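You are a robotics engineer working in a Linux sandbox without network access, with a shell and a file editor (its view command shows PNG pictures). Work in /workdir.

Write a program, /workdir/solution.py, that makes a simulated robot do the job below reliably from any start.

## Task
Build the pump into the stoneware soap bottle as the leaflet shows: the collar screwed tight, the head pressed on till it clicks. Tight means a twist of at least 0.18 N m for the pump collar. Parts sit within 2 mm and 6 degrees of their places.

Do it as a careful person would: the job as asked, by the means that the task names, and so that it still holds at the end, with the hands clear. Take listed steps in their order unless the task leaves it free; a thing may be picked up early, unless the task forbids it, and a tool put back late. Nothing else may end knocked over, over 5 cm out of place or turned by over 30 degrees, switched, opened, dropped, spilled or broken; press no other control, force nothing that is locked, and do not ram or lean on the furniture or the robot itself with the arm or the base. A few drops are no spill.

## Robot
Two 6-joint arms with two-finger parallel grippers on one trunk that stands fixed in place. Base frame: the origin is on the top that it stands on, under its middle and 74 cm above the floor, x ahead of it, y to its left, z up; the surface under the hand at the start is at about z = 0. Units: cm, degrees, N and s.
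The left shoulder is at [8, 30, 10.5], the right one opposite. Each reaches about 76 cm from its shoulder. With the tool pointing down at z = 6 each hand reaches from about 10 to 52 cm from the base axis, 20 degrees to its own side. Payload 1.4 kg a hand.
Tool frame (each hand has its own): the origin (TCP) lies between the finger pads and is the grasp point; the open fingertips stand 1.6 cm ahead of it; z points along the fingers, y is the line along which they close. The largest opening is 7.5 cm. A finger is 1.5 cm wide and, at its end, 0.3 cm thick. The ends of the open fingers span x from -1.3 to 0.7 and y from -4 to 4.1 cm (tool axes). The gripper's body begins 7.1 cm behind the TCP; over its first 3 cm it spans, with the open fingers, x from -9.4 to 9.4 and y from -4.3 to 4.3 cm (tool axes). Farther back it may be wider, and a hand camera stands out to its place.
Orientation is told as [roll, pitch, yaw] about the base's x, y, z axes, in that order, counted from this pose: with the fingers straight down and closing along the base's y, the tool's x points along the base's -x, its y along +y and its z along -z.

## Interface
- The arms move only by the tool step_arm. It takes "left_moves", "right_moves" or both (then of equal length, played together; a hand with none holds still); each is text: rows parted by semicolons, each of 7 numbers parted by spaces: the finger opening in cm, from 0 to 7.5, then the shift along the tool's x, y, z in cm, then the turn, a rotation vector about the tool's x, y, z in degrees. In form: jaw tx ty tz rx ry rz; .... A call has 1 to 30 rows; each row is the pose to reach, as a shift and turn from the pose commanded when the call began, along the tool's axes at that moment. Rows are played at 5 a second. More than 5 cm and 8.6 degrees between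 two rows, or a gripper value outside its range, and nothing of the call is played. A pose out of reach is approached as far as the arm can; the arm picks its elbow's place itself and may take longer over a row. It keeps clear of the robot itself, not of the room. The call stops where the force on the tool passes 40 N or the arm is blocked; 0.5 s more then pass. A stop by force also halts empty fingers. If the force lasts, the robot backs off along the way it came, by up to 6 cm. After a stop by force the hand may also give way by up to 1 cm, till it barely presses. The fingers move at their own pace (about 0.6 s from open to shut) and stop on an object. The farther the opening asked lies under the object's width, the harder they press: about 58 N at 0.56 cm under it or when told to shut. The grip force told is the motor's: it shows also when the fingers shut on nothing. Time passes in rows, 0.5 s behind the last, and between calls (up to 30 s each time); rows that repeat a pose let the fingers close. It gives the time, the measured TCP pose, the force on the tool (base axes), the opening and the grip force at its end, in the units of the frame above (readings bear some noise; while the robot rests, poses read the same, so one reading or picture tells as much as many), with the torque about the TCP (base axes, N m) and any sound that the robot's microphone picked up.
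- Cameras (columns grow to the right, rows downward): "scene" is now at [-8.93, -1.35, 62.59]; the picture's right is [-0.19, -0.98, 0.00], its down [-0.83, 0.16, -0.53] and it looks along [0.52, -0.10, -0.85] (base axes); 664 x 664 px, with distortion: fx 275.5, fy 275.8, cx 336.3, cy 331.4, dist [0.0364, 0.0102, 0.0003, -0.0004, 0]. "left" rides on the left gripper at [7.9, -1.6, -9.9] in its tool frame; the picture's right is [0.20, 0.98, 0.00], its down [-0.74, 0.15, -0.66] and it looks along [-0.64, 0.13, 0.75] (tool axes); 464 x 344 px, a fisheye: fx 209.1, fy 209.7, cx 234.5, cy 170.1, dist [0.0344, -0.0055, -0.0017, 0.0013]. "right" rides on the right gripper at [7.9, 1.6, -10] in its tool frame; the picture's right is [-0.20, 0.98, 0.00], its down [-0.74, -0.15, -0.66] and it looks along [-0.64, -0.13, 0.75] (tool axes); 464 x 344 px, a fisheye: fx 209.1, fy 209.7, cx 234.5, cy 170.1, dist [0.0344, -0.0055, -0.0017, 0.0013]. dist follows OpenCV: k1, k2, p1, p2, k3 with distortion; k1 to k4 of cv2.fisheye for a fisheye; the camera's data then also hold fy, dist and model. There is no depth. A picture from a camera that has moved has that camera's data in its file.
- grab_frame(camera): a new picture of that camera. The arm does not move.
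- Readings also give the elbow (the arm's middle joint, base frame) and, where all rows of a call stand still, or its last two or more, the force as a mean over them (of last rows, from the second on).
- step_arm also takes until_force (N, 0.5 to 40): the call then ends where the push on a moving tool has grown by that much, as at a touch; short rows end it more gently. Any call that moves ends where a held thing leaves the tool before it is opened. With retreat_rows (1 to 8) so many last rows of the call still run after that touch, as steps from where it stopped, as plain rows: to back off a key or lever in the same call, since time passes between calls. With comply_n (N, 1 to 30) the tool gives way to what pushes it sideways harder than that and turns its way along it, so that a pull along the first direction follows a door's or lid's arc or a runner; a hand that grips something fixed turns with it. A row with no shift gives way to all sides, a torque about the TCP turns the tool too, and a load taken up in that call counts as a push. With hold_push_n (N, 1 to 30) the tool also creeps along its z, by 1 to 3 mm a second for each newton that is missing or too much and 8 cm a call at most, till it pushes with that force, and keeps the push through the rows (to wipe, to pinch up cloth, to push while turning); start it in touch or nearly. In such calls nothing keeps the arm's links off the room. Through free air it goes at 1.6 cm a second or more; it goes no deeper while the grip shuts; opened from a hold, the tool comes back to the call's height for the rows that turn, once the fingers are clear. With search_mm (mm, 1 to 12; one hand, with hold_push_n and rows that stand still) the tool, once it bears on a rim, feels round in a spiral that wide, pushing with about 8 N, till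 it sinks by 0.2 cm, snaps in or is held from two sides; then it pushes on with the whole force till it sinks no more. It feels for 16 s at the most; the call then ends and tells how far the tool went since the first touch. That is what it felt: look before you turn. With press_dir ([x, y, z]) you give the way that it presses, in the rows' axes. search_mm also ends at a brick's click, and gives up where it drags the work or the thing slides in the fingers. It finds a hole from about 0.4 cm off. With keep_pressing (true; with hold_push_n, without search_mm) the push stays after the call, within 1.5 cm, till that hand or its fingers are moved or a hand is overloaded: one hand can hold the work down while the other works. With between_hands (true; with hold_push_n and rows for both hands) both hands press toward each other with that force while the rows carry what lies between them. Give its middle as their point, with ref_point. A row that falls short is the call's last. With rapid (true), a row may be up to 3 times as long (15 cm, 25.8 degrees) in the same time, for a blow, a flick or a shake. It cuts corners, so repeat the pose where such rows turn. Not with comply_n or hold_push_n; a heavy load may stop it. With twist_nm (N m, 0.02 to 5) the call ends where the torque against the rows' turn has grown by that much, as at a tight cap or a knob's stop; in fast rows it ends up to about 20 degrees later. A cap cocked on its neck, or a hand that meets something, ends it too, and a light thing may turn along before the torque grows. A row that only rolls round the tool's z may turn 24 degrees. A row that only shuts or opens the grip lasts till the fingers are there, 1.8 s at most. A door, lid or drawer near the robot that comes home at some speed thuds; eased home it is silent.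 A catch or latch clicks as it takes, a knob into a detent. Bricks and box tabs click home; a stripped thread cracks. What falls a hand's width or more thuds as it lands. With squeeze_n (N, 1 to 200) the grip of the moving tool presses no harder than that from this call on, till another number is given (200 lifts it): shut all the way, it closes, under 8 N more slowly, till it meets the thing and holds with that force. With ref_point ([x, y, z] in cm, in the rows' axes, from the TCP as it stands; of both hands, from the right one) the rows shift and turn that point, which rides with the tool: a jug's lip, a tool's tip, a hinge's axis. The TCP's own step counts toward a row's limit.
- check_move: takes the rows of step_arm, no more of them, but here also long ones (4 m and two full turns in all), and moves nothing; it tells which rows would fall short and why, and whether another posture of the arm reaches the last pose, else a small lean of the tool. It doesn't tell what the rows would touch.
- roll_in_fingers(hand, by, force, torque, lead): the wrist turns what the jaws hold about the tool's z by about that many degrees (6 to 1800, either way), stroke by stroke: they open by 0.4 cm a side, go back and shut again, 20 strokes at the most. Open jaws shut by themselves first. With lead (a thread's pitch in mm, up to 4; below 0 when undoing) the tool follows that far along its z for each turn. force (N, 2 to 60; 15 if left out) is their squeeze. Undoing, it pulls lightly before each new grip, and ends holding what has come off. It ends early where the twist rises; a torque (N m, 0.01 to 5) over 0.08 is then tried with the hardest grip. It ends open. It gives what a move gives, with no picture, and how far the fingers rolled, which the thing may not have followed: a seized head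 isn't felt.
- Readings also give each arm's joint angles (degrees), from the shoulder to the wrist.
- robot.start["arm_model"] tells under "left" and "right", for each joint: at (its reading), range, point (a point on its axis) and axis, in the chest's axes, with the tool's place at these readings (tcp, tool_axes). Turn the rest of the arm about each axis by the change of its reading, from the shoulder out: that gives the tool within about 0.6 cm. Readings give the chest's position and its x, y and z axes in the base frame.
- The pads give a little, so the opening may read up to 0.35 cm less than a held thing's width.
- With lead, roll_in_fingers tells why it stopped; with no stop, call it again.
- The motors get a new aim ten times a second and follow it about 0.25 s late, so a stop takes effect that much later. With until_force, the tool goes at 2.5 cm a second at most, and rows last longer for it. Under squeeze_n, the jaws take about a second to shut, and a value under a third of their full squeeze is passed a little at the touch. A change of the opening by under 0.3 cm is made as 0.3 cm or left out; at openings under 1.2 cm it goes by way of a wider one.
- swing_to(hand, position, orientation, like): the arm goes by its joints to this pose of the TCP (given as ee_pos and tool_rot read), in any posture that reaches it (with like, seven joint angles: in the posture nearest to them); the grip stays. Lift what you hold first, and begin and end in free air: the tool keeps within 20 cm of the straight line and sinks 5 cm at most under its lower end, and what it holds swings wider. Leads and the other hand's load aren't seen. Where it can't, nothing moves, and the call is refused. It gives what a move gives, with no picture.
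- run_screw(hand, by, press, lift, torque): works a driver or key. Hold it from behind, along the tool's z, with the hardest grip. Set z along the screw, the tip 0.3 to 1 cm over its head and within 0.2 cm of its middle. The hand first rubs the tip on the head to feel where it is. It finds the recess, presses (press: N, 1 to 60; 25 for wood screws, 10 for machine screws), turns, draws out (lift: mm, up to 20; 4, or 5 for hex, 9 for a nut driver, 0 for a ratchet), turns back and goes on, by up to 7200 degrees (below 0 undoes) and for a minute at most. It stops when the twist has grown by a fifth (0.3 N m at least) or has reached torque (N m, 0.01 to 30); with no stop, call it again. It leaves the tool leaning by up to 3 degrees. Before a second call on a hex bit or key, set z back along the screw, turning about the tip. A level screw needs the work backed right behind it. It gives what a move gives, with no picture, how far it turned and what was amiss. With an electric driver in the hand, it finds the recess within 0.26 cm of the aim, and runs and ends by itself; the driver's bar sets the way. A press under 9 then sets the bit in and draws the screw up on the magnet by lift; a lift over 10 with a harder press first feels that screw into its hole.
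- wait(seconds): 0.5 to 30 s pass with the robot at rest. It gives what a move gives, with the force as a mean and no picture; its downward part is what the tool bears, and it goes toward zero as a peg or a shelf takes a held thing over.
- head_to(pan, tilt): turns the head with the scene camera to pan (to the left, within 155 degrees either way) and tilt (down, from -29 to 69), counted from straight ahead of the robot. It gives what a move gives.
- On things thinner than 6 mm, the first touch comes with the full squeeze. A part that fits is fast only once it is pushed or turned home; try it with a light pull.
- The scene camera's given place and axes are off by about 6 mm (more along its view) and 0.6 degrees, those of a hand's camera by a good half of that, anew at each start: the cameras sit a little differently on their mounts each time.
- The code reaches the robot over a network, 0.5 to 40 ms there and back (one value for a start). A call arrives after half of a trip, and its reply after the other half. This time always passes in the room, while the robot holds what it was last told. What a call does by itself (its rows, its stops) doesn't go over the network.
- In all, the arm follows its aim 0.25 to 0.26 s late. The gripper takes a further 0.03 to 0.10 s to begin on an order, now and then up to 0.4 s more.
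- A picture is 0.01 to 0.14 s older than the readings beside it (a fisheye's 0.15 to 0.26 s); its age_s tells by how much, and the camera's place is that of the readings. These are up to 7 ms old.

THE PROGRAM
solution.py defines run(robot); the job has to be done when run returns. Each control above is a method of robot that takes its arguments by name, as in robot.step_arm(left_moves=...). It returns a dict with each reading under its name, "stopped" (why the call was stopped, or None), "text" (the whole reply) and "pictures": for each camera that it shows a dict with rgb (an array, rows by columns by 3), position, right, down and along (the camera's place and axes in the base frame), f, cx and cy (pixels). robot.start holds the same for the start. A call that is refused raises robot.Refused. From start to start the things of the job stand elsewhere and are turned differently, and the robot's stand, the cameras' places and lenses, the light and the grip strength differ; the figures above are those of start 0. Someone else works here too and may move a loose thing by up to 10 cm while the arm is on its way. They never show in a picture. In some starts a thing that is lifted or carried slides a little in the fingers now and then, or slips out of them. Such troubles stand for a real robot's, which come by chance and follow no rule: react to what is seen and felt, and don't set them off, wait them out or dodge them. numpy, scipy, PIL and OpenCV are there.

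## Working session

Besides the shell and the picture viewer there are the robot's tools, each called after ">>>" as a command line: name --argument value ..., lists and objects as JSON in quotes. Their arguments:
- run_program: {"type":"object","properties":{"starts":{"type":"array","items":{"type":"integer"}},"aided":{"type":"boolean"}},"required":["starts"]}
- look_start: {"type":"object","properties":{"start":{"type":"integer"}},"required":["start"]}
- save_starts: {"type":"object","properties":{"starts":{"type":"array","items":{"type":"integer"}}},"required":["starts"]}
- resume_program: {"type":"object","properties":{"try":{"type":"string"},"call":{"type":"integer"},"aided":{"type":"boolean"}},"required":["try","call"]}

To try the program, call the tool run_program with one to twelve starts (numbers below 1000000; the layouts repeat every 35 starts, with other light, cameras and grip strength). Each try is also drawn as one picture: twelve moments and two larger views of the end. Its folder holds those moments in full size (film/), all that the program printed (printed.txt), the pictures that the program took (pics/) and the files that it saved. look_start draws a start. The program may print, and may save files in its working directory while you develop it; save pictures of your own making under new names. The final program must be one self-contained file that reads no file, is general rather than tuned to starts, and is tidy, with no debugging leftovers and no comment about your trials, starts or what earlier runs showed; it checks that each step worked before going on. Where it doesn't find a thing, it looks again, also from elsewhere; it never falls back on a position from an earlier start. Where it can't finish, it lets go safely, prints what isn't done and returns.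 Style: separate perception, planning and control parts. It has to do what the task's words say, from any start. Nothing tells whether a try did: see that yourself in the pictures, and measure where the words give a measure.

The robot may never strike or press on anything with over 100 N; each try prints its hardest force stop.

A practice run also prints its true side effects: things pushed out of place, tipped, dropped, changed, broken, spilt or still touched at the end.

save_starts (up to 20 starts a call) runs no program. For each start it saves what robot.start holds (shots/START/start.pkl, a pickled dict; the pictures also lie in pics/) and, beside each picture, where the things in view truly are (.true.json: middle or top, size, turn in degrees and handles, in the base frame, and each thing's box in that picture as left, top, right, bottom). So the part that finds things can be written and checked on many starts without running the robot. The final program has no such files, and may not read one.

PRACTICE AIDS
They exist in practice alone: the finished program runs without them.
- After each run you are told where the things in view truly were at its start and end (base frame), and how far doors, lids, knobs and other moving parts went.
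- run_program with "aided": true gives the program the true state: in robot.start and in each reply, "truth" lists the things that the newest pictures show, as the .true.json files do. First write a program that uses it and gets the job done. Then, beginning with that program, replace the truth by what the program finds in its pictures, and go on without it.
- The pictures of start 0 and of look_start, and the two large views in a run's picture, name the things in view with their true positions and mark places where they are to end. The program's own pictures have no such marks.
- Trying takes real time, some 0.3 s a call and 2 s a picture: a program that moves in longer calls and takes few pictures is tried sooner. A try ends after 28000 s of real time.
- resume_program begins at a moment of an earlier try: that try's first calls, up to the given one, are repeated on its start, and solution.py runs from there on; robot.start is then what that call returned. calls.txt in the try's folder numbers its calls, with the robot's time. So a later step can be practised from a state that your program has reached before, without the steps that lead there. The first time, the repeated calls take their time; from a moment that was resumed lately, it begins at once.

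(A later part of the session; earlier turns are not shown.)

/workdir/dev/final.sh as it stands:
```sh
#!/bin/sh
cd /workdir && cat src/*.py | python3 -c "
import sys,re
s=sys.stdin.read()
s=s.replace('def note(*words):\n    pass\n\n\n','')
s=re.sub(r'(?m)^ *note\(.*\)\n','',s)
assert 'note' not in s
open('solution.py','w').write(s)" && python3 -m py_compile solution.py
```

```bash
cd /workdir && cat src/60_work.py
```

```text
# ======================================================================================
# CONTROL 2: getting about, taking parts and putting them in
# ======================================================================================


def note(*words):
    pass


class Mover:
    """Takes the hands from place to place."""

    def __init__(self, link, eyes, finder):
        self.link, self.arms, self.eyes, self.finder = link, link.arms, eyes, finder
        self.room, self.things = eyes.room, eyes.room.things
        self.planner = Planner(self.room, self.arms)
        self.watcher = None

    def other(self, arm):
        return self.arms[OTHER[arm.hand]]

    def posture(self, arm, tool, margin=-2):
        q = self.planner.joints(arm.hand, tool, margin)
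        if q is None:
            raise Trouble(f"the {arm.hand} arm does not reach")
        return q

    def _drive(self, arm, goal, need):
        """Follows a route with this much room, if there is one; tells whether the arm arrived."""
        if not self.room.steadied and self.finder.bottle_has_moved():
            raise Trouble("the bottle has been moved")
        if not arm.counted:
            arm.recount()
        route = self.planner.route(arm.hand, goal, need) if self.planner.clearance(arm.hand, goal) > 0.3 else None
        return bool(route) and arm.follow(route, pace=2.8 if arm.held else 3.5, hold=2)

    def travel(self, arm, goal):
        for need in (2.0, 2.0, 1.2, 0.6):
            if self._drive(arm, goal, need):
                return
            note("no way", arm.hand, need, self.planner.clearance(arm.hand, goal), self.planner.clearance(arm.hand, arm.angles))
            if not self.room.steadied:
                self.park(self.other(arm))
        raise Trouble(f"the {arm.hand} arm finds no way")

    def park(self, arm):
        rest = self.planner.rest(arm.hand)
        if arm is self.watcher:
            self.watcher = None
        return np.abs(arm.angles - rest).max() < 3 or self._drive(arm, rest, 2.0) or self._drive(arm, rest, 0.8)

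    def make_room(self, arm, tools, gap):
        """Parks the other arm if it is near any of these poses."""
        figures = [arm.figure(self.posture(arm, tool), gap) for tool in tools]
        if min(spheres_apart(figure.spheres, self.other(arm).standing.spheres) for figure in figures) < 6:
            self.park(self.other(arm))

    def withdraw(self, arm):
        """Takes a hand straight out of a tight place: upwards, or backwards where that is roomier."""
        def roominess(way):
            postures = [self.planner.joints(arm.hand, shifted(arm.tool, way * far), -2) for far in (0.7, 1.5, 3)]
            return sum(-9 if q is None else min(1, self.planner.clearance(arm.hand, q)) for q in postures)

        for _ in range(5):
            if self.planner.clearance(arm.hand, arm.angles) > 1.2:
                return
            way = UP if arm.held else max((UP, -arm.tool[:3, 2]), key=roominess)
            if not arm.line(shifted(arm.tool, way * 3)):
                return

    def look_at(self, arm, points, distances, elevations, skip=(), earlier=()):
        """A picture that has some points in plain view, from another side than the earlier ones; or None."""
        target, screens = points.mean(0), [self.other(arm).standing, *self.room.obstacles(skip)]

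        def cost(spot):
            q, eye = spot
            turn = min([60] + [angle_between(eye - target, picture.eye - target) for picture in earlier])
            return sweep(q - arm.angles) - 200 * self.planner.view(arm.hand, q, points, screens).mean() - 1.5 * turn

        spots = self.planner.lookouts(arm.hand, target, distances, elevations, 2.0, 16)
        if not spots:
            return None
        self.travel(arm, min(spots, key=cost)[0])
        return self.eyes.look(arm.hand)

    def post(self, arm, target, tall, tools, push):
        """Sends the other hand to where its camera sees the target from the side while arm takes these poses.
        It also keeps clear of where that arm is aimed when it pushes down with so many newtons."""
        other, self.watcher = self.other(arm), None
        postures = [self.posture(arm, tool) for tool in tools]
        figures = [arm.figure(q + arm.effort(q, PUSH * push)) for q in postures[1:] if push]
        figures += [arm.figure(q) for q in postures]
        goal = self.planner.post(other.hand, target, tall, figures, min(8, 3 + self.link.crowdings))
        if goal is None:
            self.park(other)
        else:
            if self.planner.clearance(other.hand, goal) < 2:
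                self.park(arm)
            self.travel(other, goal)
            other.relax()
            self.watcher = other

    def pictures(self, arm):
        self.link.call("wait", seconds=0.5)
        return [self.eyes.look(each.hand) for each in (self.watcher, arm) if each]


class Handler(Mover):
    """Takes parts, passes them from hand to hand and sets them down."""

    GRIP_GAUGE = np.diag(1 / np.array([0.1, 0.1, 0.09, 2, 2, 2]))

    def __init__(self, link, eyes, finder):
        super().__init__(link, eyes, finder)
        self.grasps = Grasps(self.planner)

    def shut_on(self, arm, name, pinch, squeeze=None):
        if pinch.width < 0.6:  # something so thin would be met with the full squeeze
            arm.fingers(pinch.width, 200, 6)
        arm.fingers(pinch.jaw, squeeze or pinch.squeeze, 8)
        if abs(arm.gap - pinch.width) > min(0.45, 0.8 * pinch.width):
            arm.fingers(pinch.width + 1.3, 200)
            raise Missed(f"the fingers did not get hold of the {name}")

    def close_up(self, points, radius, skip=(), earlier=()):
        """A picture of something of about this radius, by the nearer hand; or None."""
        arm, near = self.arms["left" if points[:, 1].mean() > 0 else "right"], 10.5 + 0.7 * radius
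        self.park(self.other(arm))
        return (self.look_at(arm, points, (near, near + 4), (35, 75), skip, earlier)
                or self.look_at(arm, points, (near + 4, near + 14), (30, 90), skip, earlier))

    def examine(self, thing):
        """Looks at a loose part from close by till it is clear how it lies; gives the pictures."""
        points, pictures = apply(thing.pose, thing.kind.shell), []
        for _ in range(4):
            picture = self.close_up(points, thing.kind.radius, [thing], pictures)
            if picture is None:
                break
            pictures.append(picture)
            if self.confirm(thing, pictures):
                break
        return pictures

    def confirm(self, thing, pictures):
        sure = self.finder.confirm(thing, pictures)
        if sure is None:
            raise Lost(f"the {thing.kind.name} is not where it was seen", pictures)
        return sure

    def approach(self, step):
        """Brings an open hand over a part; gives the way to take it, and a last picture of it."""
        thing = self.things[step.name]
        way = self.grasps.way(step, thing)
        if way is None:
            raise Lost(f"no hand can get at the {step.name}")
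        note("way", step, way)
        arm = self.arms[way.hand]
        self.make_room(arm, [thing.pose @ way.hold], way.opening)
        arm.fingers(way.opening, 200)
        self.travel(arm, self.posture(arm, shifted(thing.pose @ way.hold, UP * way.rise)))
        for _ in range(3):
            picture = self.eyes.look(arm.hand)
            if not self.finder.refine(thing, picture):
                raise Lost(f"the {step.name} is not where it was seen", [picture])
            hover = shifted(thing.pose @ way.hold, UP * way.rise)
            if np.linalg.norm(arm.miss(hover, PAD)[:2]) < 0.45:
                break
            arm.line(hover)
        return way, picture

    def grip(self, step):
        """Shuts a hand on a part where it lies; gives that arm and its way."""
        thing = self.things[step.name]
        self.link.sounds.clear()
        pictures = self.examine(thing)
        way, picture = self.approach(step)
        if is_doubtful(thing):
            self.confirm(thing, [*pictures, picture])
            way, _ = self.approach(step)
        arm, tool = self.arms[way.hand], thing.pose @ way.hold
        arm.line(shifted(tool, UP * 0.35))
        if arm.miss(tool, PAD)[2] < -1.4:
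            arm.line(shifted(tool, UP * way.rise))
            raise Trouble(f"the fingers are held up on their way to the {step.name}")
        arm.settle(tool, PAD, self.GRIP_GAUGE)
        if way.pinch.shallow and not self.finder.is_perched(thing):
            arm.dip(0.4)
            arm.relax()
        note("before grip", step, arm, tool)
        self.shut_on(arm, step.name, way.pinch)
        note("gripped", step, arm, tool)
        arm.hold(thing, way.pinch)
        return arm, way

    def take(self, step):
        arm, way = self.grip(step)
        thing, lying = arm.held, arm.held.pose
        arm.line(shifted(arm.tool, UP * (way.rise + 1)))
        self.withdraw(arm)
        if arm.feels_empty:
            self.eyes.sight(arm, [self.eyes.look(arm.hand)], True)
            if thing.support < 0.4:
                arm.release().pose = lying
                arm.fingers(way.opening, 200)
                raise Missed(f"the {step.name} has not come up with the fingers")
        return arm

    def sight(self, arm, unsure=False):
        self.eyes.sight(arm, self.pictures(arm), unsure)
        if unsure and arm.feels_empty and arm.held.support < 0.3:
            raise Slipped(arm)

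    def hand_over(self, giver, step):
        """Passes the held part to the other hand, which grips it from its other end."""
        taker, thing, self.watcher = self.other(giver), giver.held, None
        self.sight(giver, True)
        plan = self.grasps.handover(step, giver.hand, giver.pinch, inverse(thing.seat))
        if plan is None:
            self.set_down(giver)
            raise Trouble(f"the {step.name} can't be passed to the other hand")
        note("handover", plan.cost, plan.place[:3, 3])
        self.make_room(giver, [plan.place @ inverse(thing.seat)], giver.gap)
        self.travel(giver, self.posture(giver, plan.place @ inverse(thing.seat)))
        taker.fingers(plan.pinch.width + 1.2, 200)
        self.travel(taker, self.posture(taker, backed(thing.pose @ plan.hold, 4)))
        if np.linalg.norm(thing.position - plan.place[:3, 3]) > 4:
            raise Trouble("the hands have not come together")
        self.watcher = taker
        for distance in (2.2, 0, 0):
            self.sight(giver, distance > 0)
            if distance and is_doubtful(thing):
                self.park(taker)
                self.set_down(giver)
                raise Trouble(f"it is not clear how the {step.name} is held")
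            tool = backed(thing.pose @ plan.hold, distance)
            if np.linalg.norm(difference(tool, taker.tool)[:3]) > 0.6:
                taker.line(tool)
            taker.settle(tool, PAD, self.GRIP_GAUGE / (1 + distance / 2))
        note("before grip", step, taker, tool)
        self.shut_on(taker, step.name, plan.pinch)
        note("gripped", step, taker, tool)
        taker.hold(giver.release(), plan.pinch)
        giver.fingers(giver.pinch.width + 0.9, rows=4)
        giver.line(backed(giver.tool, 4))
        self.watcher = giver
        self.sight(taker, True)
        return taker

    def set_down(self, arm):
        """Puts the held part on a free spot of the board."""
        tool = self.grasps.setting_down(arm.hand, arm.held)
        if tool is None:
            raise Trouble(f"there is no place to put the {arm.held.kind.name}")
        self.make_room(arm, [tool], arm.gap)
        self.travel(arm, self.posture(arm, shifted(tool, UP * 3)))
        arm.line(shifted(tool, UP * 0.3))
        arm.dip(0.45)
        arm.release()
        arm.relax()
        arm.fingers(arm.pinch.width + 1, rows=4)
        arm.line(shifted(arm.tool, UP * 4))

    def ready(self, arm, step):
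        """The hand that holds the part well for putting it in, after handovers if need be."""
        for _ in range(3):
            if arm.pinch in step.pinches and self.grasps.fitting(arm.hand, step, inverse(arm.held.seat))[0] < np.inf:
                return arm
            arm = self.hand_over(arm, step)
        self.set_down(arm)
        raise Trouble(f"the {step.name} is held too awkwardly")


class Fitter(Handler):
    """Puts held parts into the bottle."""

    def mouth(self, step):
        guide = self.things[step.guide]
        return apply(guide.pose, UP * guide.kind.shell[:, 2].max())

    def height(self, thing):
        return apply(inverse(self.things["bottle"].pose), thing.position)[2]

    def off_centre(self, thing, step):
        return np.linalg.norm((thing.position - self.mouth(step))[:2])

    def goal(self, arm, step, height, spin=None):
        """The tool's pose that has the held part in line with its guide, at this height."""
        bottle, mouth = self.things["bottle"], self.mouth(step)
        turn = rot_between(arm.held.axis, bottle.axis) @ arm.held.pose[:3, :3] if spin is None else rot_z(spin)
        place = mouth + bottle.axis * (height - (mouth - bottle.position) @ bottle.axis)
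        return pose(place, turn) @ inverse(arm.held.seat)

    def sight_over_bottle(self, arm, unsure=False):
        self.sight(arm, unsure)
        bottle = self.things["bottle"]
        if bottle.points > 60 and bottle.support < 0.2:
            raise BottleLost("the bottle is not where it was")

    def line_up(self, arm, step, gate, hover=0.0, aim=(0, 0, 0), unsure=False):
        """Brings the held part into a gate. With hover, a dip by that much will centre it."""
        height, centre, tolerance = gate
        for attempt in range(7):
            self.sight_over_bottle(arm, unsure and not attempt)
            point = apply(arm.held.seat, UP * centre)
            arc = arm.rates(apply(arm.tool, point))[:, 1]
            goal = shifted(self.goal(arm, step, height), arc[:3] * hover / arc[2] + aim)
            gauge = arm.gauge(tolerance, 0.25 if hover else max(0.13, 1.5 * tolerance), 1.5 if hover else 2.0)
            note("gate", step, arm, goal, -arm.miss(goal, point)[:3])
            if excess(gauge @ arm.miss(goal, point)).max() < 1 + attempt / 10:
                return
            self.posture(arm, goal, 0)
            arm.settle(goal, point, gauge / 0.9, 6)
        if np.linalg.norm(arm.miss(goal, point)[:3]) > 0.3 + tolerance:
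            raise Trouble(f"the {step.name} can't be lined up with the bottle")

    def enter(self, arm, step):
        """Dips the part into a tight opening. Where it rests on the rim instead, it is lifted and aimed anew.
        The spring tips in the fingers then, which can't be seen well, so it is soon put down to be taken afresh."""
        rim, (depth, lift, attempts) = step.rim[0], (0.8, 1.3, 4) if step.kind is SPRING else (0.55, HOVER, 6)
        arm.line(self.goal(arm, step, rim + HOVER + 0.1))
        for attempt in range(attempts):
            aim = rot_z(137.5 * attempt)[:, 0] * 0.06 * np.sqrt(max(0, attempt - 1))
            self.line_up(arm, step, step.rim, HOVER, aim)
            arm.dip(self.height(arm.held) - rim + depth)
            if step.kind is HEAD:
                arm.press(PUSH * 8)
            self.sight_over_bottle(arm)
            note("dipped", step, arm, self.height(arm.held) - rim)
            if self.height(arm.held) < rim - depth + 0.3 and self.off_centre(arm.held, step) < 0.5:
                return
            if step.kind is HEAD:
                arm.relax()
            arm.dip(self.height(arm.held) - rim - lift)
        if step.kind is SPRING:
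            self.withdraw(arm)
            self.set_down(arm)
        raise Trouble(f"the {step.name} does not go in")

    def centre_gasket(self, arm, step):
        """Draws a gasket that lies off the middle of the neck there with the barrel's tube, which stays
        clear of the neck itself."""
        gasket, gate = self.things["gasket"], (6.2, 4.4, 0.07)
        for _ in range(2):
            off = (gasket.position - self.mouth(step)) * [1, 1, 0]
            if np.linalg.norm(off) < 0.22:
                return
            for share in (0, 0.4):
                arm.line(shifted(self.goal(arm, step, gate[0]), -share * unit(off)))
            self.line_up(arm, step, gate, aim=-0.65 * unit(off))
            arm.line(self.goal(arm, step, gate[0]))
            gasket.pose = shifted(gasket.pose, 0.15 * unit(off) - off)
            gasket.home = gasket.seat
            self.eyes.measure_built(gasket, self.pictures(arm), 0.05, 1, 0.2)

    def bring(self, arm, step):
        """Carries the held part to the bottle and into its opening, while the other hand watches."""
        _, spin = self.grasps.fitting(arm.hand, step, inverse(arm.held.seat))
        high = step.gates[0][0]
        self.post(arm, self.mouth(step), 2 * step.kind.radius,
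                  [self.goal(arm, step, z, spin) for z in (high + 2, step.release, (high + step.release) / 2)],
                  25 * (step.kind is HEAD))
        if self.watcher and not self.eyes.measure_bottle(self.eyes.look(self.watcher.hand)):
            raise BottleLost("the bottle is not where it was")
        self.travel(arm, self.posture(arm, self.goal(arm, step, high + 1.5, spin)))
        self.sight_over_bottle(arm, True)
        last = self.things[self.room.built[-1]]
        if last.kind in (GASKET, PISTON) and last.points > 60 and last.support < 0.2:
            raise Undone(f"the {last.kind.name} is no longer in its place")
        if step.kind is not BALL and angle_between(arm.held.axis, UP) > 15:
            raise Trouble(f"the {step.name} has tipped in the fingers")
        for height in (high, step.release + 0.7):
            self.posture(arm, self.goal(arm, step, height), 1)
        for gate in step.gates:
            if step.kind is BARREL and gate is step.gates[1]:
                self.centre_gasket(arm, step)
            if not arm.line(self.goal(arm, step, gate[0] + 0.1)):
                raise Trouble(f"the {step.name} can't be brought over the bottle")
            self.line_up(arm, step, gate)
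        if step.rim:
            self.enter(arm, step)

    def on_stem(self, thing):
        """Whether this is the head and has begun to go on. If it were lifted then, the bottle would come along."""
        step = STEPS[-1]
        return (thing.kind is HEAD and self.off_centre(thing, step) < 0.35
                and self.height(thing) < step.rim[0] - 0.2 and angle_between(thing.axis, UP) < 12)

    def press_home(self, arm, step):
        """Presses harder and harder till the part clicks."""
        arm.fingers(0, 45)
        for _ in range(12):
            if {"snap", "click"} & set(self.link.sounds) or self.height(arm.held) < step.seat - 0.4:
                break
            if not arm.press(PUSH * 3.5):
                break
            note("pressed", arm.force, self.height(arm.held))
        arm.relax()
        arm.relax()

    def let_go(self, arm):
        arm.release()
        arm.fingers(arm.pinch.width + 1, 200, 4)
        arm.line(shifted(arm.tool, UP * 3.5))

    def put_in(self, step, arm):
        """Puts a part in and lets go of it; arm holds it already, or is None. Gives the arm that did it."""
        if self.on_stem(self.things[step.name]):
            arm, _ = self.grip(step)
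        else:
            arm = self.ready(arm or self.take(step), step)
            self.bring(arm, step)
        if step.kind is HEAD:
            self.press_home(arm, step)
        elif self.height(arm.held) > step.release + 0.25:
            arm.dip(self.height(arm.held) - step.release)
        self.let_go(arm)
        return arm

    def views_of_mouth(self, arm, step):
        """Sets of pictures of a part's seat: as the hands stand, then from other places close by."""
        yield self.pictures(arm)
        self.watcher, earlier = None, []
        for _ in range(2):
            for viewer in (self.other(arm), arm):
                earlier.append(self.look_at(viewer, self.mouth(step) + 1.5 * CIRCLE, (11, 16), (15, 50),
                                            self.things.values(), list(filter(None, earlier))))
            yield list(filter(None, earlier[-2:]))

    def find_at_mouth(self, part, step, pictures, across):
        """Measures a part in its seat, or else stuck askew at the mouth; tells whether it was found."""
        for sink in (0.2, 0.8):
            if self.eyes.measure_built(part, pictures, sink, 0.25 if step.kind is BARREL else 3, across):
                return True
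            part.seat = part.home
        entering = shifted(part.pose, UP * (step.rim[0] - step.seat - 0.3 if step.rim else 0.3))
        at = None if step.kind is BARREL else self.finder.askew(part, entering, self.mouth(step), pictures)
        if at is not None:
            part.pose = at
            part.home = part.seat
        return at is not None

    def look_at_seat(self, arm, step):
        part, across = self.things[step.name], 0.15 if step.kind is GASKET else 0.05
        if not any(self.find_at_mouth(part, step, pictures, across) for pictures in self.views_of_mouth(arm, step)):
            raise Lost(f"the {step.name} is not to be seen in its place")
        off, rise = np.linalg.norm(part.seat[:2, 3]), part.seat[2, 3] - step.seat
        note("seat", step, off, rise, angle_between(part.seat[:3, 2], UP))
        if off > 0.2 + 2.8 * across or rise > 0.2 or angle_between(part.seat[:3, 2], UP) > 6:
            raise Trouble(f"the {step.name} does not sit in its place")

    def look_inside(self, arm, step):
        if "thud" in self.link.sounds:
            self.link.sounds.clear()
            raise Lost(f"the {step.name} was heard to fall")
        for viewer in (arm, self.other(arm), arm):
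            picture = self.look_at(viewer, self.mouth(step)[None], (8.5, 14), (85, 90), [self.things["barrel"]])
            if picture:
                self.eyes.measure(self.eyes.assembly(), [picture])
                lodged = self.finder.lodged_spring(picture) if step.kind is SPRING else None
                if lodged is not None:
                    self.things[step.name].pose = lodged
                    raise Trouble("the spring has lodged in the barrel's mouth")
                if self.finder.is_inside(step.kind, picture):
                    return
            self.park(viewer)
        raise Lost(f"the {step.name} is not to be seen in the barrel")


class Screwer(Fitter):
    """Screws the collar down."""

    LEFT_OVER = 70  # degrees of thread that are left for the hand that tightens
    BEARING = 14  # N on the collar that keep the bottle from turning along
    TWIST = 0.42  # N m, well over what counts as tight, since the readings are rough

    def swivel(self, arm, start, angle, **options):
        """Turns the tool on about the bottle's axis till it is at this angle from start, anticlockwise
        from above. With the collar in its fingers it follows the thread."""
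        foot, turn = self.things["bottle"].position, difference(arm.tool, start)[5]
        lead = UP * THREAD_PITCH / 360 * (arm.jaw == 0)
        return arm.follow([self.posture(arm, shifted(turned(start, rot_z(each), foot), lead * each))
                           for each in np.linspace(turn, angle, int(abs(angle - turn) / 6.5) + 2)[1:]], 3, **options)

    def collar_grip(self, step, plan, turn=0.0):
        return pose(self.things[step.name].position) @ step.pinch.hold(plan.spin - turn, plan.lean)

    def thread_left(self, arm, step):
        """By how many degrees the collar has still to turn, going by its height."""
        collar, pictures = self.things[step.name], self.pictures(arm)
        if not self.eyes.measure_built(collar, pictures, 0.15, 1):
            self.eyes.measure_bottle(pictures[0])
            raise Trouble("the collar is not to be seen on the bottle")
        note("stroke", step, arm, self.height(collar))
        return (self.height(collar) - COLLAR_TIGHT) / THREAD_PITCH * 360

    def grip_collar(self, arm, step, plan):
        tool = self.collar_grip(step, plan)
        if np.abs(difference(tool, arm.tool)).max() > 0.6:
            arm.line(tool)
        arm.settle(tool, PAD, np.diag(1 / np.array([0.1, 0.1, 0.2, 1.5, 1.5, 5])), 5)
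        self.shut_on(arm, step.name, step.pinch, 40)
        return arm.tool

    def swing_back(self, arm, step, plan):
        turn = wrap(heading(self.collar_grip(step, plan)[:3, 1]) - heading(arm.tool[:3, 1]))
        self.swivel(arm, arm.tool, turn)

    def run_down(self, step):
        """Turns the collar nearly home in long strokes, bearing down on it to keep the bottle still."""
        plan = self.grasps.spinning(step)
        if plan is None:
            return
        arm, opening = self.arms[plan.hand], step.pinch.width + 1.2
        self.post(arm, self.things[step.name].position + UP, 2,
                  [shifted(self.collar_grip(step, plan, share * plan.angle), UP * rise)
                   for share, rise in ((0, 4), (0, 0), (0.25, 0), (0.75, 0), (1, 0), (1, 4), (0.5, 0))], self.BEARING)
        arm.fingers(opening, 200)
        self.travel(arm, self.posture(arm, shifted(self.collar_grip(step, plan), UP * 3.5)))
        left = counted = min(self.thread_left(arm, step), (step.seat - COLLAR_TIGHT) / THREAD_PITCH * 360)
        while left > self.LEFT_OVER + 25:
            start, angle = self.grip_collar(arm, step, plan), min(plan.angle, left - self.LEFT_OVER)
            arm.press(PUSH * self.BEARING)
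            self.swivel(arm, start, -angle, wrench=PUSH * self.BEARING)
            arm.relax()
            arm.fingers(opening)
            self.swing_back(arm, step, plan)
            counted -= angle
            left = min(counted, self.thread_left(arm, step))
        arm.line(shifted(arm.tool, UP * 3.5))

    def twist(self, arm):
        """The torque on a hand about the bottle's axis."""
        lever = (arm.position - self.things["bottle"].position) / 100
        return arm.moment[2] + np.cross(lever, arm.force)[2]

    def steady(self, holder, tool):
        """Takes hold of the bottle's body."""
        bottle = self.things["bottle"]
        offset = tool[:3, 3] - bottle.position
        holder.fingers(7.5, 200)
        self.travel(holder, self.posture(holder, backed(tool, 5)))
        for distance in (2.5, 0):
            self.eyes.measure(self.eyes.assembly(), self.pictures(holder))
            tool = pose(bottle.position + offset, tool[:3, :3])
            holder.line(backed(tool, distance))
        holder.settle(tool, PAD, self.GRIP_GAUGE / 1.5)
        self.shut_on(holder, "bottle", BODY_PINCH)
        self.room.steadied = holder

    def unsteady(self):
        holder, self.room.steadied = self.room.steadied, None
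        holder.relax()
        holder.fingers(7.5, 200, 4)
        holder.line(backed(holder.tool, 5))

    def twist_stroke(self, arm, holder, start, longest):
        """Turns the collar step by step, both arms braced for the torque; tells whether it got tight."""
        braced = turn = firm = twist = 0
        for _ in range(2 * longest):
            if turn >= longest:
                break
            turn = -difference(arm.tool, start)[5] + (3 if twist < 0.12 else 1)
            if not self.swivel(arm, start, -turn, wrench=np.eye(6)[5] * -braced, hold=2):
                break
            twist = self.twist(arm)
            note("tighten", turn, twist, self.twist(holder), arm, holder, start)
            firm += min(twist, -self.twist(holder)) > 0.7 * self.TWIST
            if twist >= self.TWIST or firm > 7:
                return True
            if twist > max(0.12, braced):
                holder.press(np.eye(6)[5] * (twist - braced), 1)
                braced = twist
        return False

    def tighten(self, step):
        """Turns the collar tight with one hand while the other holds the bottle."""
        plan, hold = self.grasps.tightening(step) or (None, None)
        if plan is None:
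            raise Trouble("the hands can't get at the bottle and the collar together")
        arm, opening = self.arms[plan.hand], step.pinch.width + 1.2
        holder, self.watcher = self.other(arm), None
        note("tightening", plan, hold)
        self.park(holder)
        arm.fingers(opening, 200)
        self.travel(arm, self.posture(arm, backed(self.collar_grip(step, plan), 4)))
        self.watcher = arm
        self.steady(holder, hold)
        self.watcher = holder
        left, tight = self.thread_left(arm, step), False
        for _ in range(int((max(left, 0) + 200) / plan.angle) + 1):
            tight = self.twist_stroke(arm, holder, self.grip_collar(arm, step, plan), plan.angle)
            for _ in range(2):
                arm.relax()
                holder.relax()
            arm.fingers(opening)
            if tight:
                break
            self.swing_back(arm, step, plan)
            self.thread_left(arm, step)
        arm.line(backed(arm.tool, 4))
        self.unsteady()
        if not tight:
            raise Trouble("the collar does not get tight")
        return arm

    def screw(self, step):
        self.run_down(step)
        arm = self.tighten(step)
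        if self.thread_left(arm, step) > 200:
            raise Trouble("the collar has stuck before it is home")
```

>>> resume_program --try "056_start3004" --call 56 --aided true

```text
start 3004: the program ran to its end; ended at 218 s after 80 calls; force stops 0; side effects: none; picture: runs/059_start3004/film.png
truly, at the start (base frame, cm): stoneware bottle middle [39.1, 3.8, 6.4], turned -115.0 degrees; neck gasket middle [27.4, 16.8, 2.3], turned -93.0 degrees; pump barrel middle [41.5, 17.7, 2.2], turned -73.0 degrees; pump spring middle [43.2, 12.4, 2.3], turned 132.0 degrees; pump piston middle [31.3, -0.3, 3.0], turned 87.0 degrees; pump collar middle [32.1, -7.4, 2.7], turned 178.0 degrees; pump head middle [20.7, 8.6, 2.3], turned -164.0 degrees; blue work board middle [32.4, 9.0, 2.4], turned -93.0 degrees; soap pump leaflet middle [63.3, -0.1, 13.3], turned -102.0 degrees; salts carton middle [54.5, 65.5, 1.0], turned -175.0 degrees
truly, at the end (base frame, cm): stoneware bottle middle [39.1, 4.0, 6.4], turned -119.0 degrees; neck gasket middle [39.1, 4.0, 11.8], turned -162.0 degrees; pump barrel middle [41.5, 17.7, 2.2], turned -73.0 degrees; valve ball middle [26.0, 1.3, 2.9], turned -93.0 degrees; pump spring middle [43.2, 12.4, 2.3], turned 132.0 degrees; pump piston middle [31.3, -0.3, 3.0], turned 87.0 degrees; pump collar middle [32.1, -7.4, 2.7], turned 178.0 degrees; pump head middle [20.7, 8.6, 2.3], turned -164.0 degrees; blue work board middle [32.4, 9.0, 2.4], turned -93.0 degrees; soap pump leaflet middle [63.3, -0.1, 13.3], turned -102.0 degrees
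```

```bash
cd /workdir && cut -c1-200 runs/059_start3004/log.txt | grep -v "measured #" | head -50; sh dev/final.sh && awk 'length>120' solution.py | head; wc -l solution.py; cp solution.py tmp/final_v3.py
```

```text
[36 63s] restored 62.8 111.8
[37 113s] start [27.51, 17.64, 9.6] 2.67 {'name': 'neck gasket', 'centre': [27.7, 16.6, 2.2], 'size': [2.9, 2.9, 0.3], 'yaw': -93.0, 'tilt': 35, 'foot_top_z': [1.0, 3.4], 'call': 37}
[37 113s] CHECKPOINT gasket 37
[41 116s] newcomer gasket [27.22 16.8   1.6 ] 0.016022718
[41 116s] newcomer gasket [21.26  7.53  1.6 ] 0.0079524405
[41 116s] newcomer gasket [29.46 14.06  1.6 ] 0.00072350766
[41 116s] newcomer gasket [19.64 17.45  0.4 ] 0.0001261052
[47 126s] askew 0.88
[50 131s] askew 0.91
[53 137s] askew 0.84
[53 137s] WAY gasket cost 0.3 left 1 lean 38 open 4.22 cpu 10
[58 151s] fill gasket 0.91155577 0.15608595
[60 154s] before grip gasket pad off [-0.02  0.04 -0.09] gap 4.26 q [-30.  10.  25.  53.  -4.   4.] lag [ 0.22  0.56  0.09 -0.62  0.48  0.16]
[61 157s] gripped gasket pad off [ 0.02  0.05 -0.19] gap 2.9 q [-30.  10.  25.  53.  -4.   4.] lag [ 0.24  0.32  0.11 -0.55  0.39  0.16]
[76 177s] gate gasket off [ 0.15  0.14 -0.16] turn [-2.17  1.64 -0.  ] gap 2.9 TRUE gasket origin [ 0.1   0.2  11.57] tilt 4 yaw -163.0 (call 76) bottle [39.1, 3.8, 6.4] tilt 0 yaw -115.0
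[80 180s] gate gasket off [ 0.08  0.16 -0.38] turn [ 0.14  0.92 -0.  ] gap 2.9 TRUE gasket origin [ 0.1   0.2  11.36] tilt 2 yaw -162.0 (call 80) bottle [39.1, 3.8, 6.4] tilt 0 yaw -115.0
[84 183s] gate gasket off [0.14 0.15 0.21] turn [ 0.14 -0.19  0.  ] gap 2.9 TRUE gasket origin [ 0.1   0.1  10.96] tilt 1 yaw -162.0 (call 84) bottle [39.1, 3.8, 6.4] tilt 0 yaw -115.0
[93 194s] gate gasket off [ 0.02 -0.03  0.19] turn [-0.25  0.39 -0.  ] gap 2.9 TRUE gasket origin [ 0.    0.   10.96] tilt 1 yaw -162.0 (call 93) bottle [39.1, 3.8, 6.4] tilt 0 yaw -115.0
[102 204s] gate gasket off [-0.1  -0.17  0.08] turn [-0.53  1.11 -0.  ] gap 2.9 TRUE gasket origin [-0.1  -0.2  10.86] tilt 2 yaw -161.0 (call 102) bottle [39.1, 3.8, 6.4] tilt 0 yaw -115.0
[111 213s] gate gasket off [ 0.01  0.06 -0.07] turn [ 0.58  0.39 -0.  ] gap 2.91 TRUE gasket origin [ 0.    0.   10.77] tilt 1 yaw -162.0 (call 111) bottle [39.1, 4.0, 6.4] tilt 1 yaw -119.0
[116 218s] SEAT gasket [ 0.05 -0.05  0.69] TRUE gasket origin [ 0.    0.   10.46] tilt 0 yaw -162.0 (call 116) bottle [39.1, 4.0, 6.4] tilt 0 yaw -119.0
[116 218s] END TRUE bottle origin [0. 0. 0.] tilt 0 yaw -119.0 (call 116) bottle [39.1, 4.0, 6.4] tilt 0 yaw -119.0
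[116 218s] END TRUE gasket origin [ 0.    0.   10.46] tilt 0 yaw -162.0 (call 116) bottle [39.1, 4.0, 6.4] tilt 0 yaw -119.0
[116 218s] END TRUE barrel origin [ 2.4  13.7  -4.39] tilt 84 yaw -73.0 (call 116) bottle [39.1, 4.0, 6.4] tilt 0 yaw -119.0
[116 218s] END TRUE ball origin [-13.1  -2.7   1.7] tilt 0 yaw -93.0 (call 116) bottle [39.1, 4.0, 6.4] tilt 0 yaw -119.0
[116 218s] END TRUE spring origin [4.1 8.4 0. ] tilt 0 yaw 132.0 (call 116) bottle [39.1, 4.0, 6.4] tilt 0 yaw -119.0
[116 218s] END TRUE piston origin [-7.8  -4.3   0.01] tilt 0 yaw 87.0 (call 116) bottle [39.1, 4.0, 6.4] tilt 0 yaw -119.0
[116 218s] END TRUE collar origin [ -7.   -11.4    0.04] tilt 0 yaw 178.0 (call 116) bottle [39.1, 4.0, 6.4] tilt 0 yaw -119.0
[116 218s] END TRUE head origin [-18.4   4.6  -0. ] tilt 0 yaw -164.0 (call 116) bottle [39.1, 4.0, 6.4] tilt 0 yaw -119.0
[116 218s] real 154 s cpu 20 s, 116 calls, 31 pictures
3258 solution.py
```

>>> run_program --starts '[3008,3009,3010,3011,3012,3013,3014,3015]'

```text
start 3008: the program ran to its end; ended at 1085 s after 719 calls; force stops 0; side effects: none; picture: runs/060_start3008/film.png
truly, at the start (base frame, cm): stoneware bottle middle [35.4, 2.7, 6.4], turned -164.0 degrees; neck gasket middle [21.7, 9.5, 2.3], turned -92.0 degrees; pump barrel middle [25.5, 19.2, 2.3], turned 154.0 degrees; valve ball middle [20.8, -6.0, 2.9], turned -92.0 degrees; pump spring middle [15.6, 8.7, 2.3], turned 43.0 degrees; pump piston middle [31.8, 10.4, 3.0], turned -96.0 degrees; pump collar middle [37.8, -18.3, 2.7], turned -38.0 degrees; pump head middle [18.8, -22.9, 0.8], turned -14.0 degrees; blue work board middle [27.0, 1.9, 2.4], turned -92.0 degrees; soap pump leaflet middle [58.1, 1.4, 13.3], turned -91.0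 degrees; salts carton middle [49.5, 60.5, 1.0], turned -175.0 degrees; nail brush middle [61.0, 60.5, 1.1], turned 170.0 degrees; lavender soap middle [49.0, 68.5, 1.1], turned 175.0 degrees
truly, at the end (base frame, cm): stoneware bottle middle [35.6, 2.9, 6.4], turned -169.0 degrees; pump piston middle [35.6, 2.9, 13.4], turned -134.0 degrees; pump collar middle [35.6, 2.9, 11.9], turned -30.0 degrees; pump head middle [36.8, 3.9, 15.3], turned 132.0 degrees; blue work board middle [27.0, 1.9, 2.4], turned -92.0 degrees; salts carton middle [49.5, 60.5, 1.0], turned -175.0 degrees; soap pump leaflet middle [58.1, 1.4, 13.3], turned -91.0 degrees; upper deck middle [13.5, 70.0, 1.0], turned -90.0 degrees
the spring does not go in
The pump is built.

start 3009: the program ran to its end; ended at 1015 s after 664 calls; force stops 0; side effects: none; picture: runs/060_start3009/film.png
truly, at the start (base frame, cm): stoneware bottle middle [36.3, 1.9, 6.4], turned 129.0 degrees; neck gasket middle [22.6, 13.5, 2.3], turned -89.0 degrees; pump barrel middle [16.6, 18.2, 2.2], turned -177.0 degrees; valve ball middle [22.5, -2.1, 2.9], turned -89.0 degrees; pump spring middle [17.1, -3.5, 2.3], turned 148.0 degrees; pump piston middle [24.0, 9.1, 3.0], turned -134.0 degrees; pump collar middle [13.0, 2.7, 2.1], turned 35.0 degrees; pump head middle [39.5, -12.3, 2.3], turned 25.0 degrees; soap pump leaflet middle [59.2, 13.3, 13.3], turned -82.0 degrees; blue work board middle [28.3, 6.1, 2.4], turned -89.0 degrees; salts carton middle [49.5, 65.5, 1.0], turned -175.0 degrees; nail brush middle [61.0, 65.5, 1.1], turned 170.0 degrees
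truly, at the end (base frame, cm): stoneware bottle middle [36.3, 1.8, 6.4], turned 126.0 degrees; pump piston middle [36.3, 1.8, 13.4], turned -164.0 degrees; pump collar middle [36.3, 1.8, 11.9], turned -174.0 degrees; pump head middle [35.5, 0.5, 15.3], turned -31.0 degrees; blue work board middle [28.3, 6.1, 2.4], turned -89.0 degrees; soap pump leaflet middle [59.2, 13.3, 13.3], turned -82.0 degrees
The pump is built.

start 3010: the program ran to its end; ended at 1086 s after 697 calls; force stops 0; side effects: none; picture: runs/060_start3010/film.png
truly, at the start (base frame, cm): stoneware bottle middle [41.1, 6.3, 6.4], turned -39.0 degrees; neck gasket middle [28.7, 9.8, 2.3], turned -96.0 degrees; pump barrel middle [43.9, 17.5, 2.2], turned 100.0 degrees; valve ball middle [26.6, -5.6, 2.9], turned -96.0 degrees; pump spring middle [45.7, 13.3, 2.3], turned 62.0 degrees; pump piston middle [26.1, -1.3, 3.0], turned -115.0 degrees; pump collar middle [36.7, -20.5, 2.1], turned -13.0 degrees; pump head middle [42.5, -10.1, 2.3], turned 113.0 degrees; blue work board middle [33.4, 1.8, 2.4], turned -96.0 degrees; soap pump leaflet middle [65.0, -5.0, 13.3], turned -95.0 degrees; salts carton middle [54.5, 60.5, 1.0], turned -175.0 degrees; nail brush middle [66.0, 60.5, 1.1], turned 170.0 degrees; lavender soap middle [54.0, 68.5, 1.1], turned 175.0 degrees
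truly, at the end (base frame, cm): stoneware bottle middle [41.3, 6.8, 6.4], turned -47.0 degrees; pump piston middle [41.3, 6.8, 13.4], turned 150.0 degrees; pump collar middle [41.3, 6.8, 11.9], turned -53.0 degrees; pump head middle [42.7, 6.2, 15.2], turned 68.0 degrees; blue work board middle [33.4, 1.8, 2.4], turned -96.0 degrees; upper deck middle [18.5, 70.0, 1.0], turned -90.0 degrees; salts carton middle [54.5, 60.5, 1.0], turned -175.0 degrees
The pump is built.

start 3011: the program ran to its end; ended at 1000 s after 650 calls; force stops 0; side effects: none; picture: runs/060_start3011/film.png
truly, at the start (base frame, cm): stoneware bottle middle [30.0, 2.7, 6.4], turned -34.0 degrees; neck gasket middle [22.9, 7.9, 2.3], turned -90.0 degrees; pump barrel middle [22.5, 18.9, 2.2], turned -87.0 degrees; pump spring middle [38.3, 16.6, 2.3], turned -81.0 degrees; pump piston middle [22.3, -0.7, 3.0], turned 64.0 degrees; pump collar middle [26.4, -22.0, 1.5], turned -12.0 degrees; pump head middle [14.1, 10.1, 2.3], turned -48.0 degrees; soap pump leaflet middle [59.4, 7.7, 13.3], turned -93.0 degrees; blue work board middle [28.3, 0.3, 2.4], turned -90.0 degrees; salts carton middle [49.5, 60.5, 1.0], turned -175.0 degrees; nail brush middle [61.0, 60.5, 1.1], turned 170.0 degrees; lavender soap middle [49.0, 68.5, 1.1], turned 175.0 degrees
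truly, at the end (base frame, cm): stoneware bottle middle [30.0, 2.8, 6.4], turned -37.0 degrees; pump piston middle [30.1, 2.8, 13.4], turned 108.0 degrees; pump collar middle [30.0, 2.8, 11.9], turned -55.0 degrees; pump head middle [30.9, 1.4, 15.3], turned 32.0 degrees; blue work board middle [28.3, 0.3, 2.4], turned -90.0 degrees; soap pump leaflet middle [59.4, 7.7, 13.3], turned -93.0 degrees; salts carton middle [49.5, 60.5, 1.0], turned -175.0 degrees
The pump is built.

start 3012: the program ran to its end; ended at 1033 s after 654 calls; force stops 0; side effects: none; picture: runs/060_start3012/film.png
truly, at the start (base frame, cm): stoneware bottle middle [35.9, 0.1, 6.4], turned -110.0 degrees; neck gasket middle [27.5, 4.5, 2.3], turned -90.0 degrees; pump barrel middle [43.4, 17.4, 1.5], turned 101.0 degrees; valve ball middle [27.0, -11.0, 2.9], turned -90.0 degrees; pump spring middle [24.8, 8.7, 2.3], turned -130.0 degrees; pump piston middle [35.0, -13.7, 3.0], turned 125.0 degrees; pump collar middle [49.7, 5.7, 1.9], turned 85.0 degrees; pump head middle [27.3, -25.9, 1.1], turned 75.0 degrees; blue work board middle [33.0, -3.0, 2.4], turned -90.0 degrees; salts carton middle [54.5, 55.5, 1.0], turned -175.0 degrees; soap pump leaflet middle [63.6, -2.9, 13.3], turned -86.0 degrees; lavender soap middle [54.0, 63.5, 1.1], turned 175.0 degrees; nail brush middle [66.0, 55.5, 1.1], turned 170.0 degrees; gift box leaflet middle [35.1, 70.0, 13.3], turned 90.0 degrees; upper deck middle [18.5, 65.0, 1.0], turned -90.0 degrees; boat funnel middle [9.5, 58.5, 2.2], turned -90.0 degrees
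truly, at the end (base frame, cm): stoneware bottle middle [35.9, 0.4, 6.4], turned -127.0 degrees; pump piston middle [35.9, 0.4, 13.4], turned 100.0 degrees; pump collar middle [35.9, 0.4, 11.9], turned -85.0 degrees; pump head middle [36.4, 1.9, 15.3], turned 159.0 degrees; blue work board middle [33.0, -3.0, 2.4], turned -90.0 degrees; upper deck middle [18.5, 65.0, 1.0], turned -90.0 degrees; gift box leaflet middle [35.1, 70.0, 13.3], turned 90.0 degrees; salts carton middle [54.5, 55.5, 1.0], turned -175.0 degrees
The pump is built.

start 3013: the program ran to its end; ended at 1036 s after 686 calls; force stops 0; side effects: none; picture: runs/060_start3013/film.png
truly, at the start (base frame, cm): stoneware bottle middle [30.5, -13.8, 6.4], turned -137.0 degrees; neck gasket middle [22.5, -1.1, 2.3], turned -91.0 degrees; pump barrel middle [19.5, 8.3, 2.3], turned 153.0 degrees; valve ball middle [21.8, -16.6, 2.9], turned -91.0 degrees; pump spring middle [40.2, 3.3, 2.3], turned 56.0 degrees; pump piston middle [27.3, 1.7, 3.0], turned -179.0 degrees; pump collar middle [12.1, -2.4, 2.0], turned 164.0 degrees; pump head middle [45.5, -9.7, 1.1], turned -9.0 degrees; salts carton middle [49.5, 50.5, 1.0], turned -175.0 degrees; blue work board middle [27.9, -8.7, 2.4], turned -91.0 degrees; soap pump leaflet middle [56.2, -3.2, 13.3], turned -88.0 degrees; nail brush middle [61.0, 50.5, 1.1], turned 170.0 degrees; lavender soap middle [49.0, 58.5, 1.1], turned 175.0 degrees; gift box leaflet middle [30.1, 65.0, 13.3], turned 90.0 degrees; balm tin middle [60.5, 58.5, 1.0], turned 90.0 degrees; upper deck middle [13.5, 60.0, 1.0], turned -90.0 degrees
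truly, at the end (base frame, cm): stoneware bottle middle [30.4, -13.7, 6.4], turned -139.0 degrees; pump piston middle [30.4, -13.7, 13.4], turned 165.0 degrees; pump collar middle [30.4, -13.7, 11.9], turned -175.0 degrees; pump head middle [30.4, -12.1, 15.3], turned -179.0 degrees; blue work board middle [27.9, -8.7, 2.4], turned -91.0 degrees; salts carton middle [49.5, 50.5, 1.0], turned -175.0 degrees; gift box leaflet middle [30.1, 65.0, 13.3], turned 90.0 degrees; upper deck middle [13.5, 60.0, 1.0], turned -90.0 degrees; lavender soap middle [49.0, 58.5, 1.1], turned 175.0 degrees; soap pump leaflet middle [56.2, -3.2, 13.3], turned -88.0 degrees; nail brush middle [61.0, 50.5, 1.1], turned 170.0 degrees
The pump is built.

start 3014: the program ran to its end; ended at 978 s after 661 calls; force stops 0; side effects: none; picture: runs/060_start3014/film.png
truly, at the start (base frame, cm): stoneware bottle middle [37.9, -3.1, 6.4], turned 82.0 degrees; neck gasket middle [26.1, 7.0, 2.3], turned -83.0 degrees; pump barrel middle [43.1, -11.0, 2.2], turned -165.0 degrees; valve ball middle [27.3, -8.4, 2.9], turned -83.0 degrees; pump spring middle [29.0, 15.9, 2.3], turned 54.0 degrees; pump piston middle [30.8, -6.8, 3.0], turned 15.0 degrees; pump collar middle [27.4, -18.7, 2.7], turned 35.0 degrees; pump head middle [43.6, 8.0, 2.3], turned -22.0 degrees; blue work board middle [32.4, 0.2, 2.4], turned -83.0 degrees; salts carton middle [54.5, 55.5, 1.0], turned -175.0 degrees; soap pump leaflet middle [61.7, 2.4, 13.3], turned -94.0 degrees; lavender soap middle [54.0, 63.5, 1.1], turned 175.0 degrees; nail brush middle [66.0, 55.5, 1.1], turned 170.0 degrees; gift box leaflet middle [35.1, 70.0, 13.3], turned 90.0 degrees; upper deck middle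 [18.5, 65.0, 1.0], turned -90.0 degrees; boat funnel middle [9.5, 58.5, 2.2], turned -90.0 degrees
truly, at the end (base frame, cm): stoneware bottle middle [38.0, -2.8, 6.4], turned 78.0 degrees; pump piston middle [38.0, -2.8, 13.4], turned -81.0 degrees; pump collar middle [38.0, -2.8, 11.9], turned 14.0 degrees; pump head middle [38.4, -4.3, 15.3], turned 16.0 degrees; blue work board middle [32.4, 0.2, 2.4], turned -83.0 degrees; upper deck middle [18.5, 65.0, 1.0], turned -90.0 degrees; salts carton middle [54.5, 55.5, 1.0], turned -175.0 degrees; gift box leaflet middle [35.1, 70.0, 13.3], turned 90.0 degrees
The pump is built.

start 3015: the program ran to its end; ended at 928 s after 613 calls; force stops 0; side effects: none; picture: runs/060_start3015/film.png
truly, at the start (base frame, cm): stoneware bottle middle [30.3, 5.2, 6.4], turned -104.0 degrees; neck gasket middle [22.6, 10.4, 2.3], turned -94.0 degrees; pump barrel middle [17.4, -9.1, 2.2], turned -166.0 degrees; valve ball middle [21.0, -5.0, 2.9], turned -94.0 degrees; pump spring middle [37.0, -1.5, 2.3], turned 66.0 degrees; pump piston middle [27.3, 12.8, 3.0], turned -168.0 degrees; pump collar middle [40.4, -11.3, 2.7], turned -171.0 degrees; pump head middle [41.8, 5.9, 2.3], turned 7.0 degrees; soap pump leaflet middle [59.9, 9.0, 13.3], turned -90.0 degrees; blue work board middle [27.5, 2.5, 2.4], turned -94.0 degrees; salts carton middle [49.5, 65.5, 1.0], turned -175.0 degrees; nail brush middle [61.0, 65.5, 1.1], turned 170.0 degrees
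truly, at the end (base frame, cm): stoneware bottle middle [30.6, 5.0, 6.4], turned -108.0 degrees; pump piston middle [30.6, 5.0, 13.4], turned 87.0 degrees; pump collar middle [30.6, 5.0, 11.9], turned 110.0 degrees; pump head middle [31.4, 3.6, 15.3], turned 30.0 degrees; blue work board middle [27.5, 2.5, 2.4], turned -94.0 degrees; soap pump leaflet middle [59.9, 9.0, 13.3], turned -90.0 degrees
The pump is built.
```

```bash
cd /workdir && cmp solution.py tmp/final_v3.py && echo same; ls runs | tail -10; for r in runs/060_*; do echo $r; cat $r/printed.txt; grep -c . $r/calls.txt; done; ls runs/060_start3008 runs/060_start3008/film; head -5 runs/060_start3008/calls.txt | cut -c1-300; df -h /workdir | tail -1
```

```text
same
058_start3004
059_start3004
060_start3008
060_start3009
060_start3010
060_start3011
060_start3012
060_start3013
060_start3014
060_start3015
runs/060_start3008
the spring does not go in
The pump is built.
719
runs/060_start3009
The pump is built.
664
runs/060_start3010
The pump is built.
697
runs/060_start3011
The pump is built.
650
runs/060_start3012
The pump is built.
654
runs/060_start3013
The pump is built.
686
runs/060_start3014
The pump is built.
661
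runs/060_start3015
The pump is built.
613
runs/060_start3008:
calls.txt
film
film.png
pics
printed.txt
solution.py

runs/060_start3008/film:
00_0s.png
01_98s.png
02_196s.png
03_321s.png
04_424s.png
05_532s.png
06_565s.png
07_719s.png
08_850s.png
09_997s.png
10_1029s.png
11_1085s.png
1 1.5 s swing_to
2 2.4 s swing_to
3 2.4 s grab_frame
4 5.8 s step_arm
5 5.8 s grab_frame
/dev/vda        252G  6.6G   75G   9% /
```

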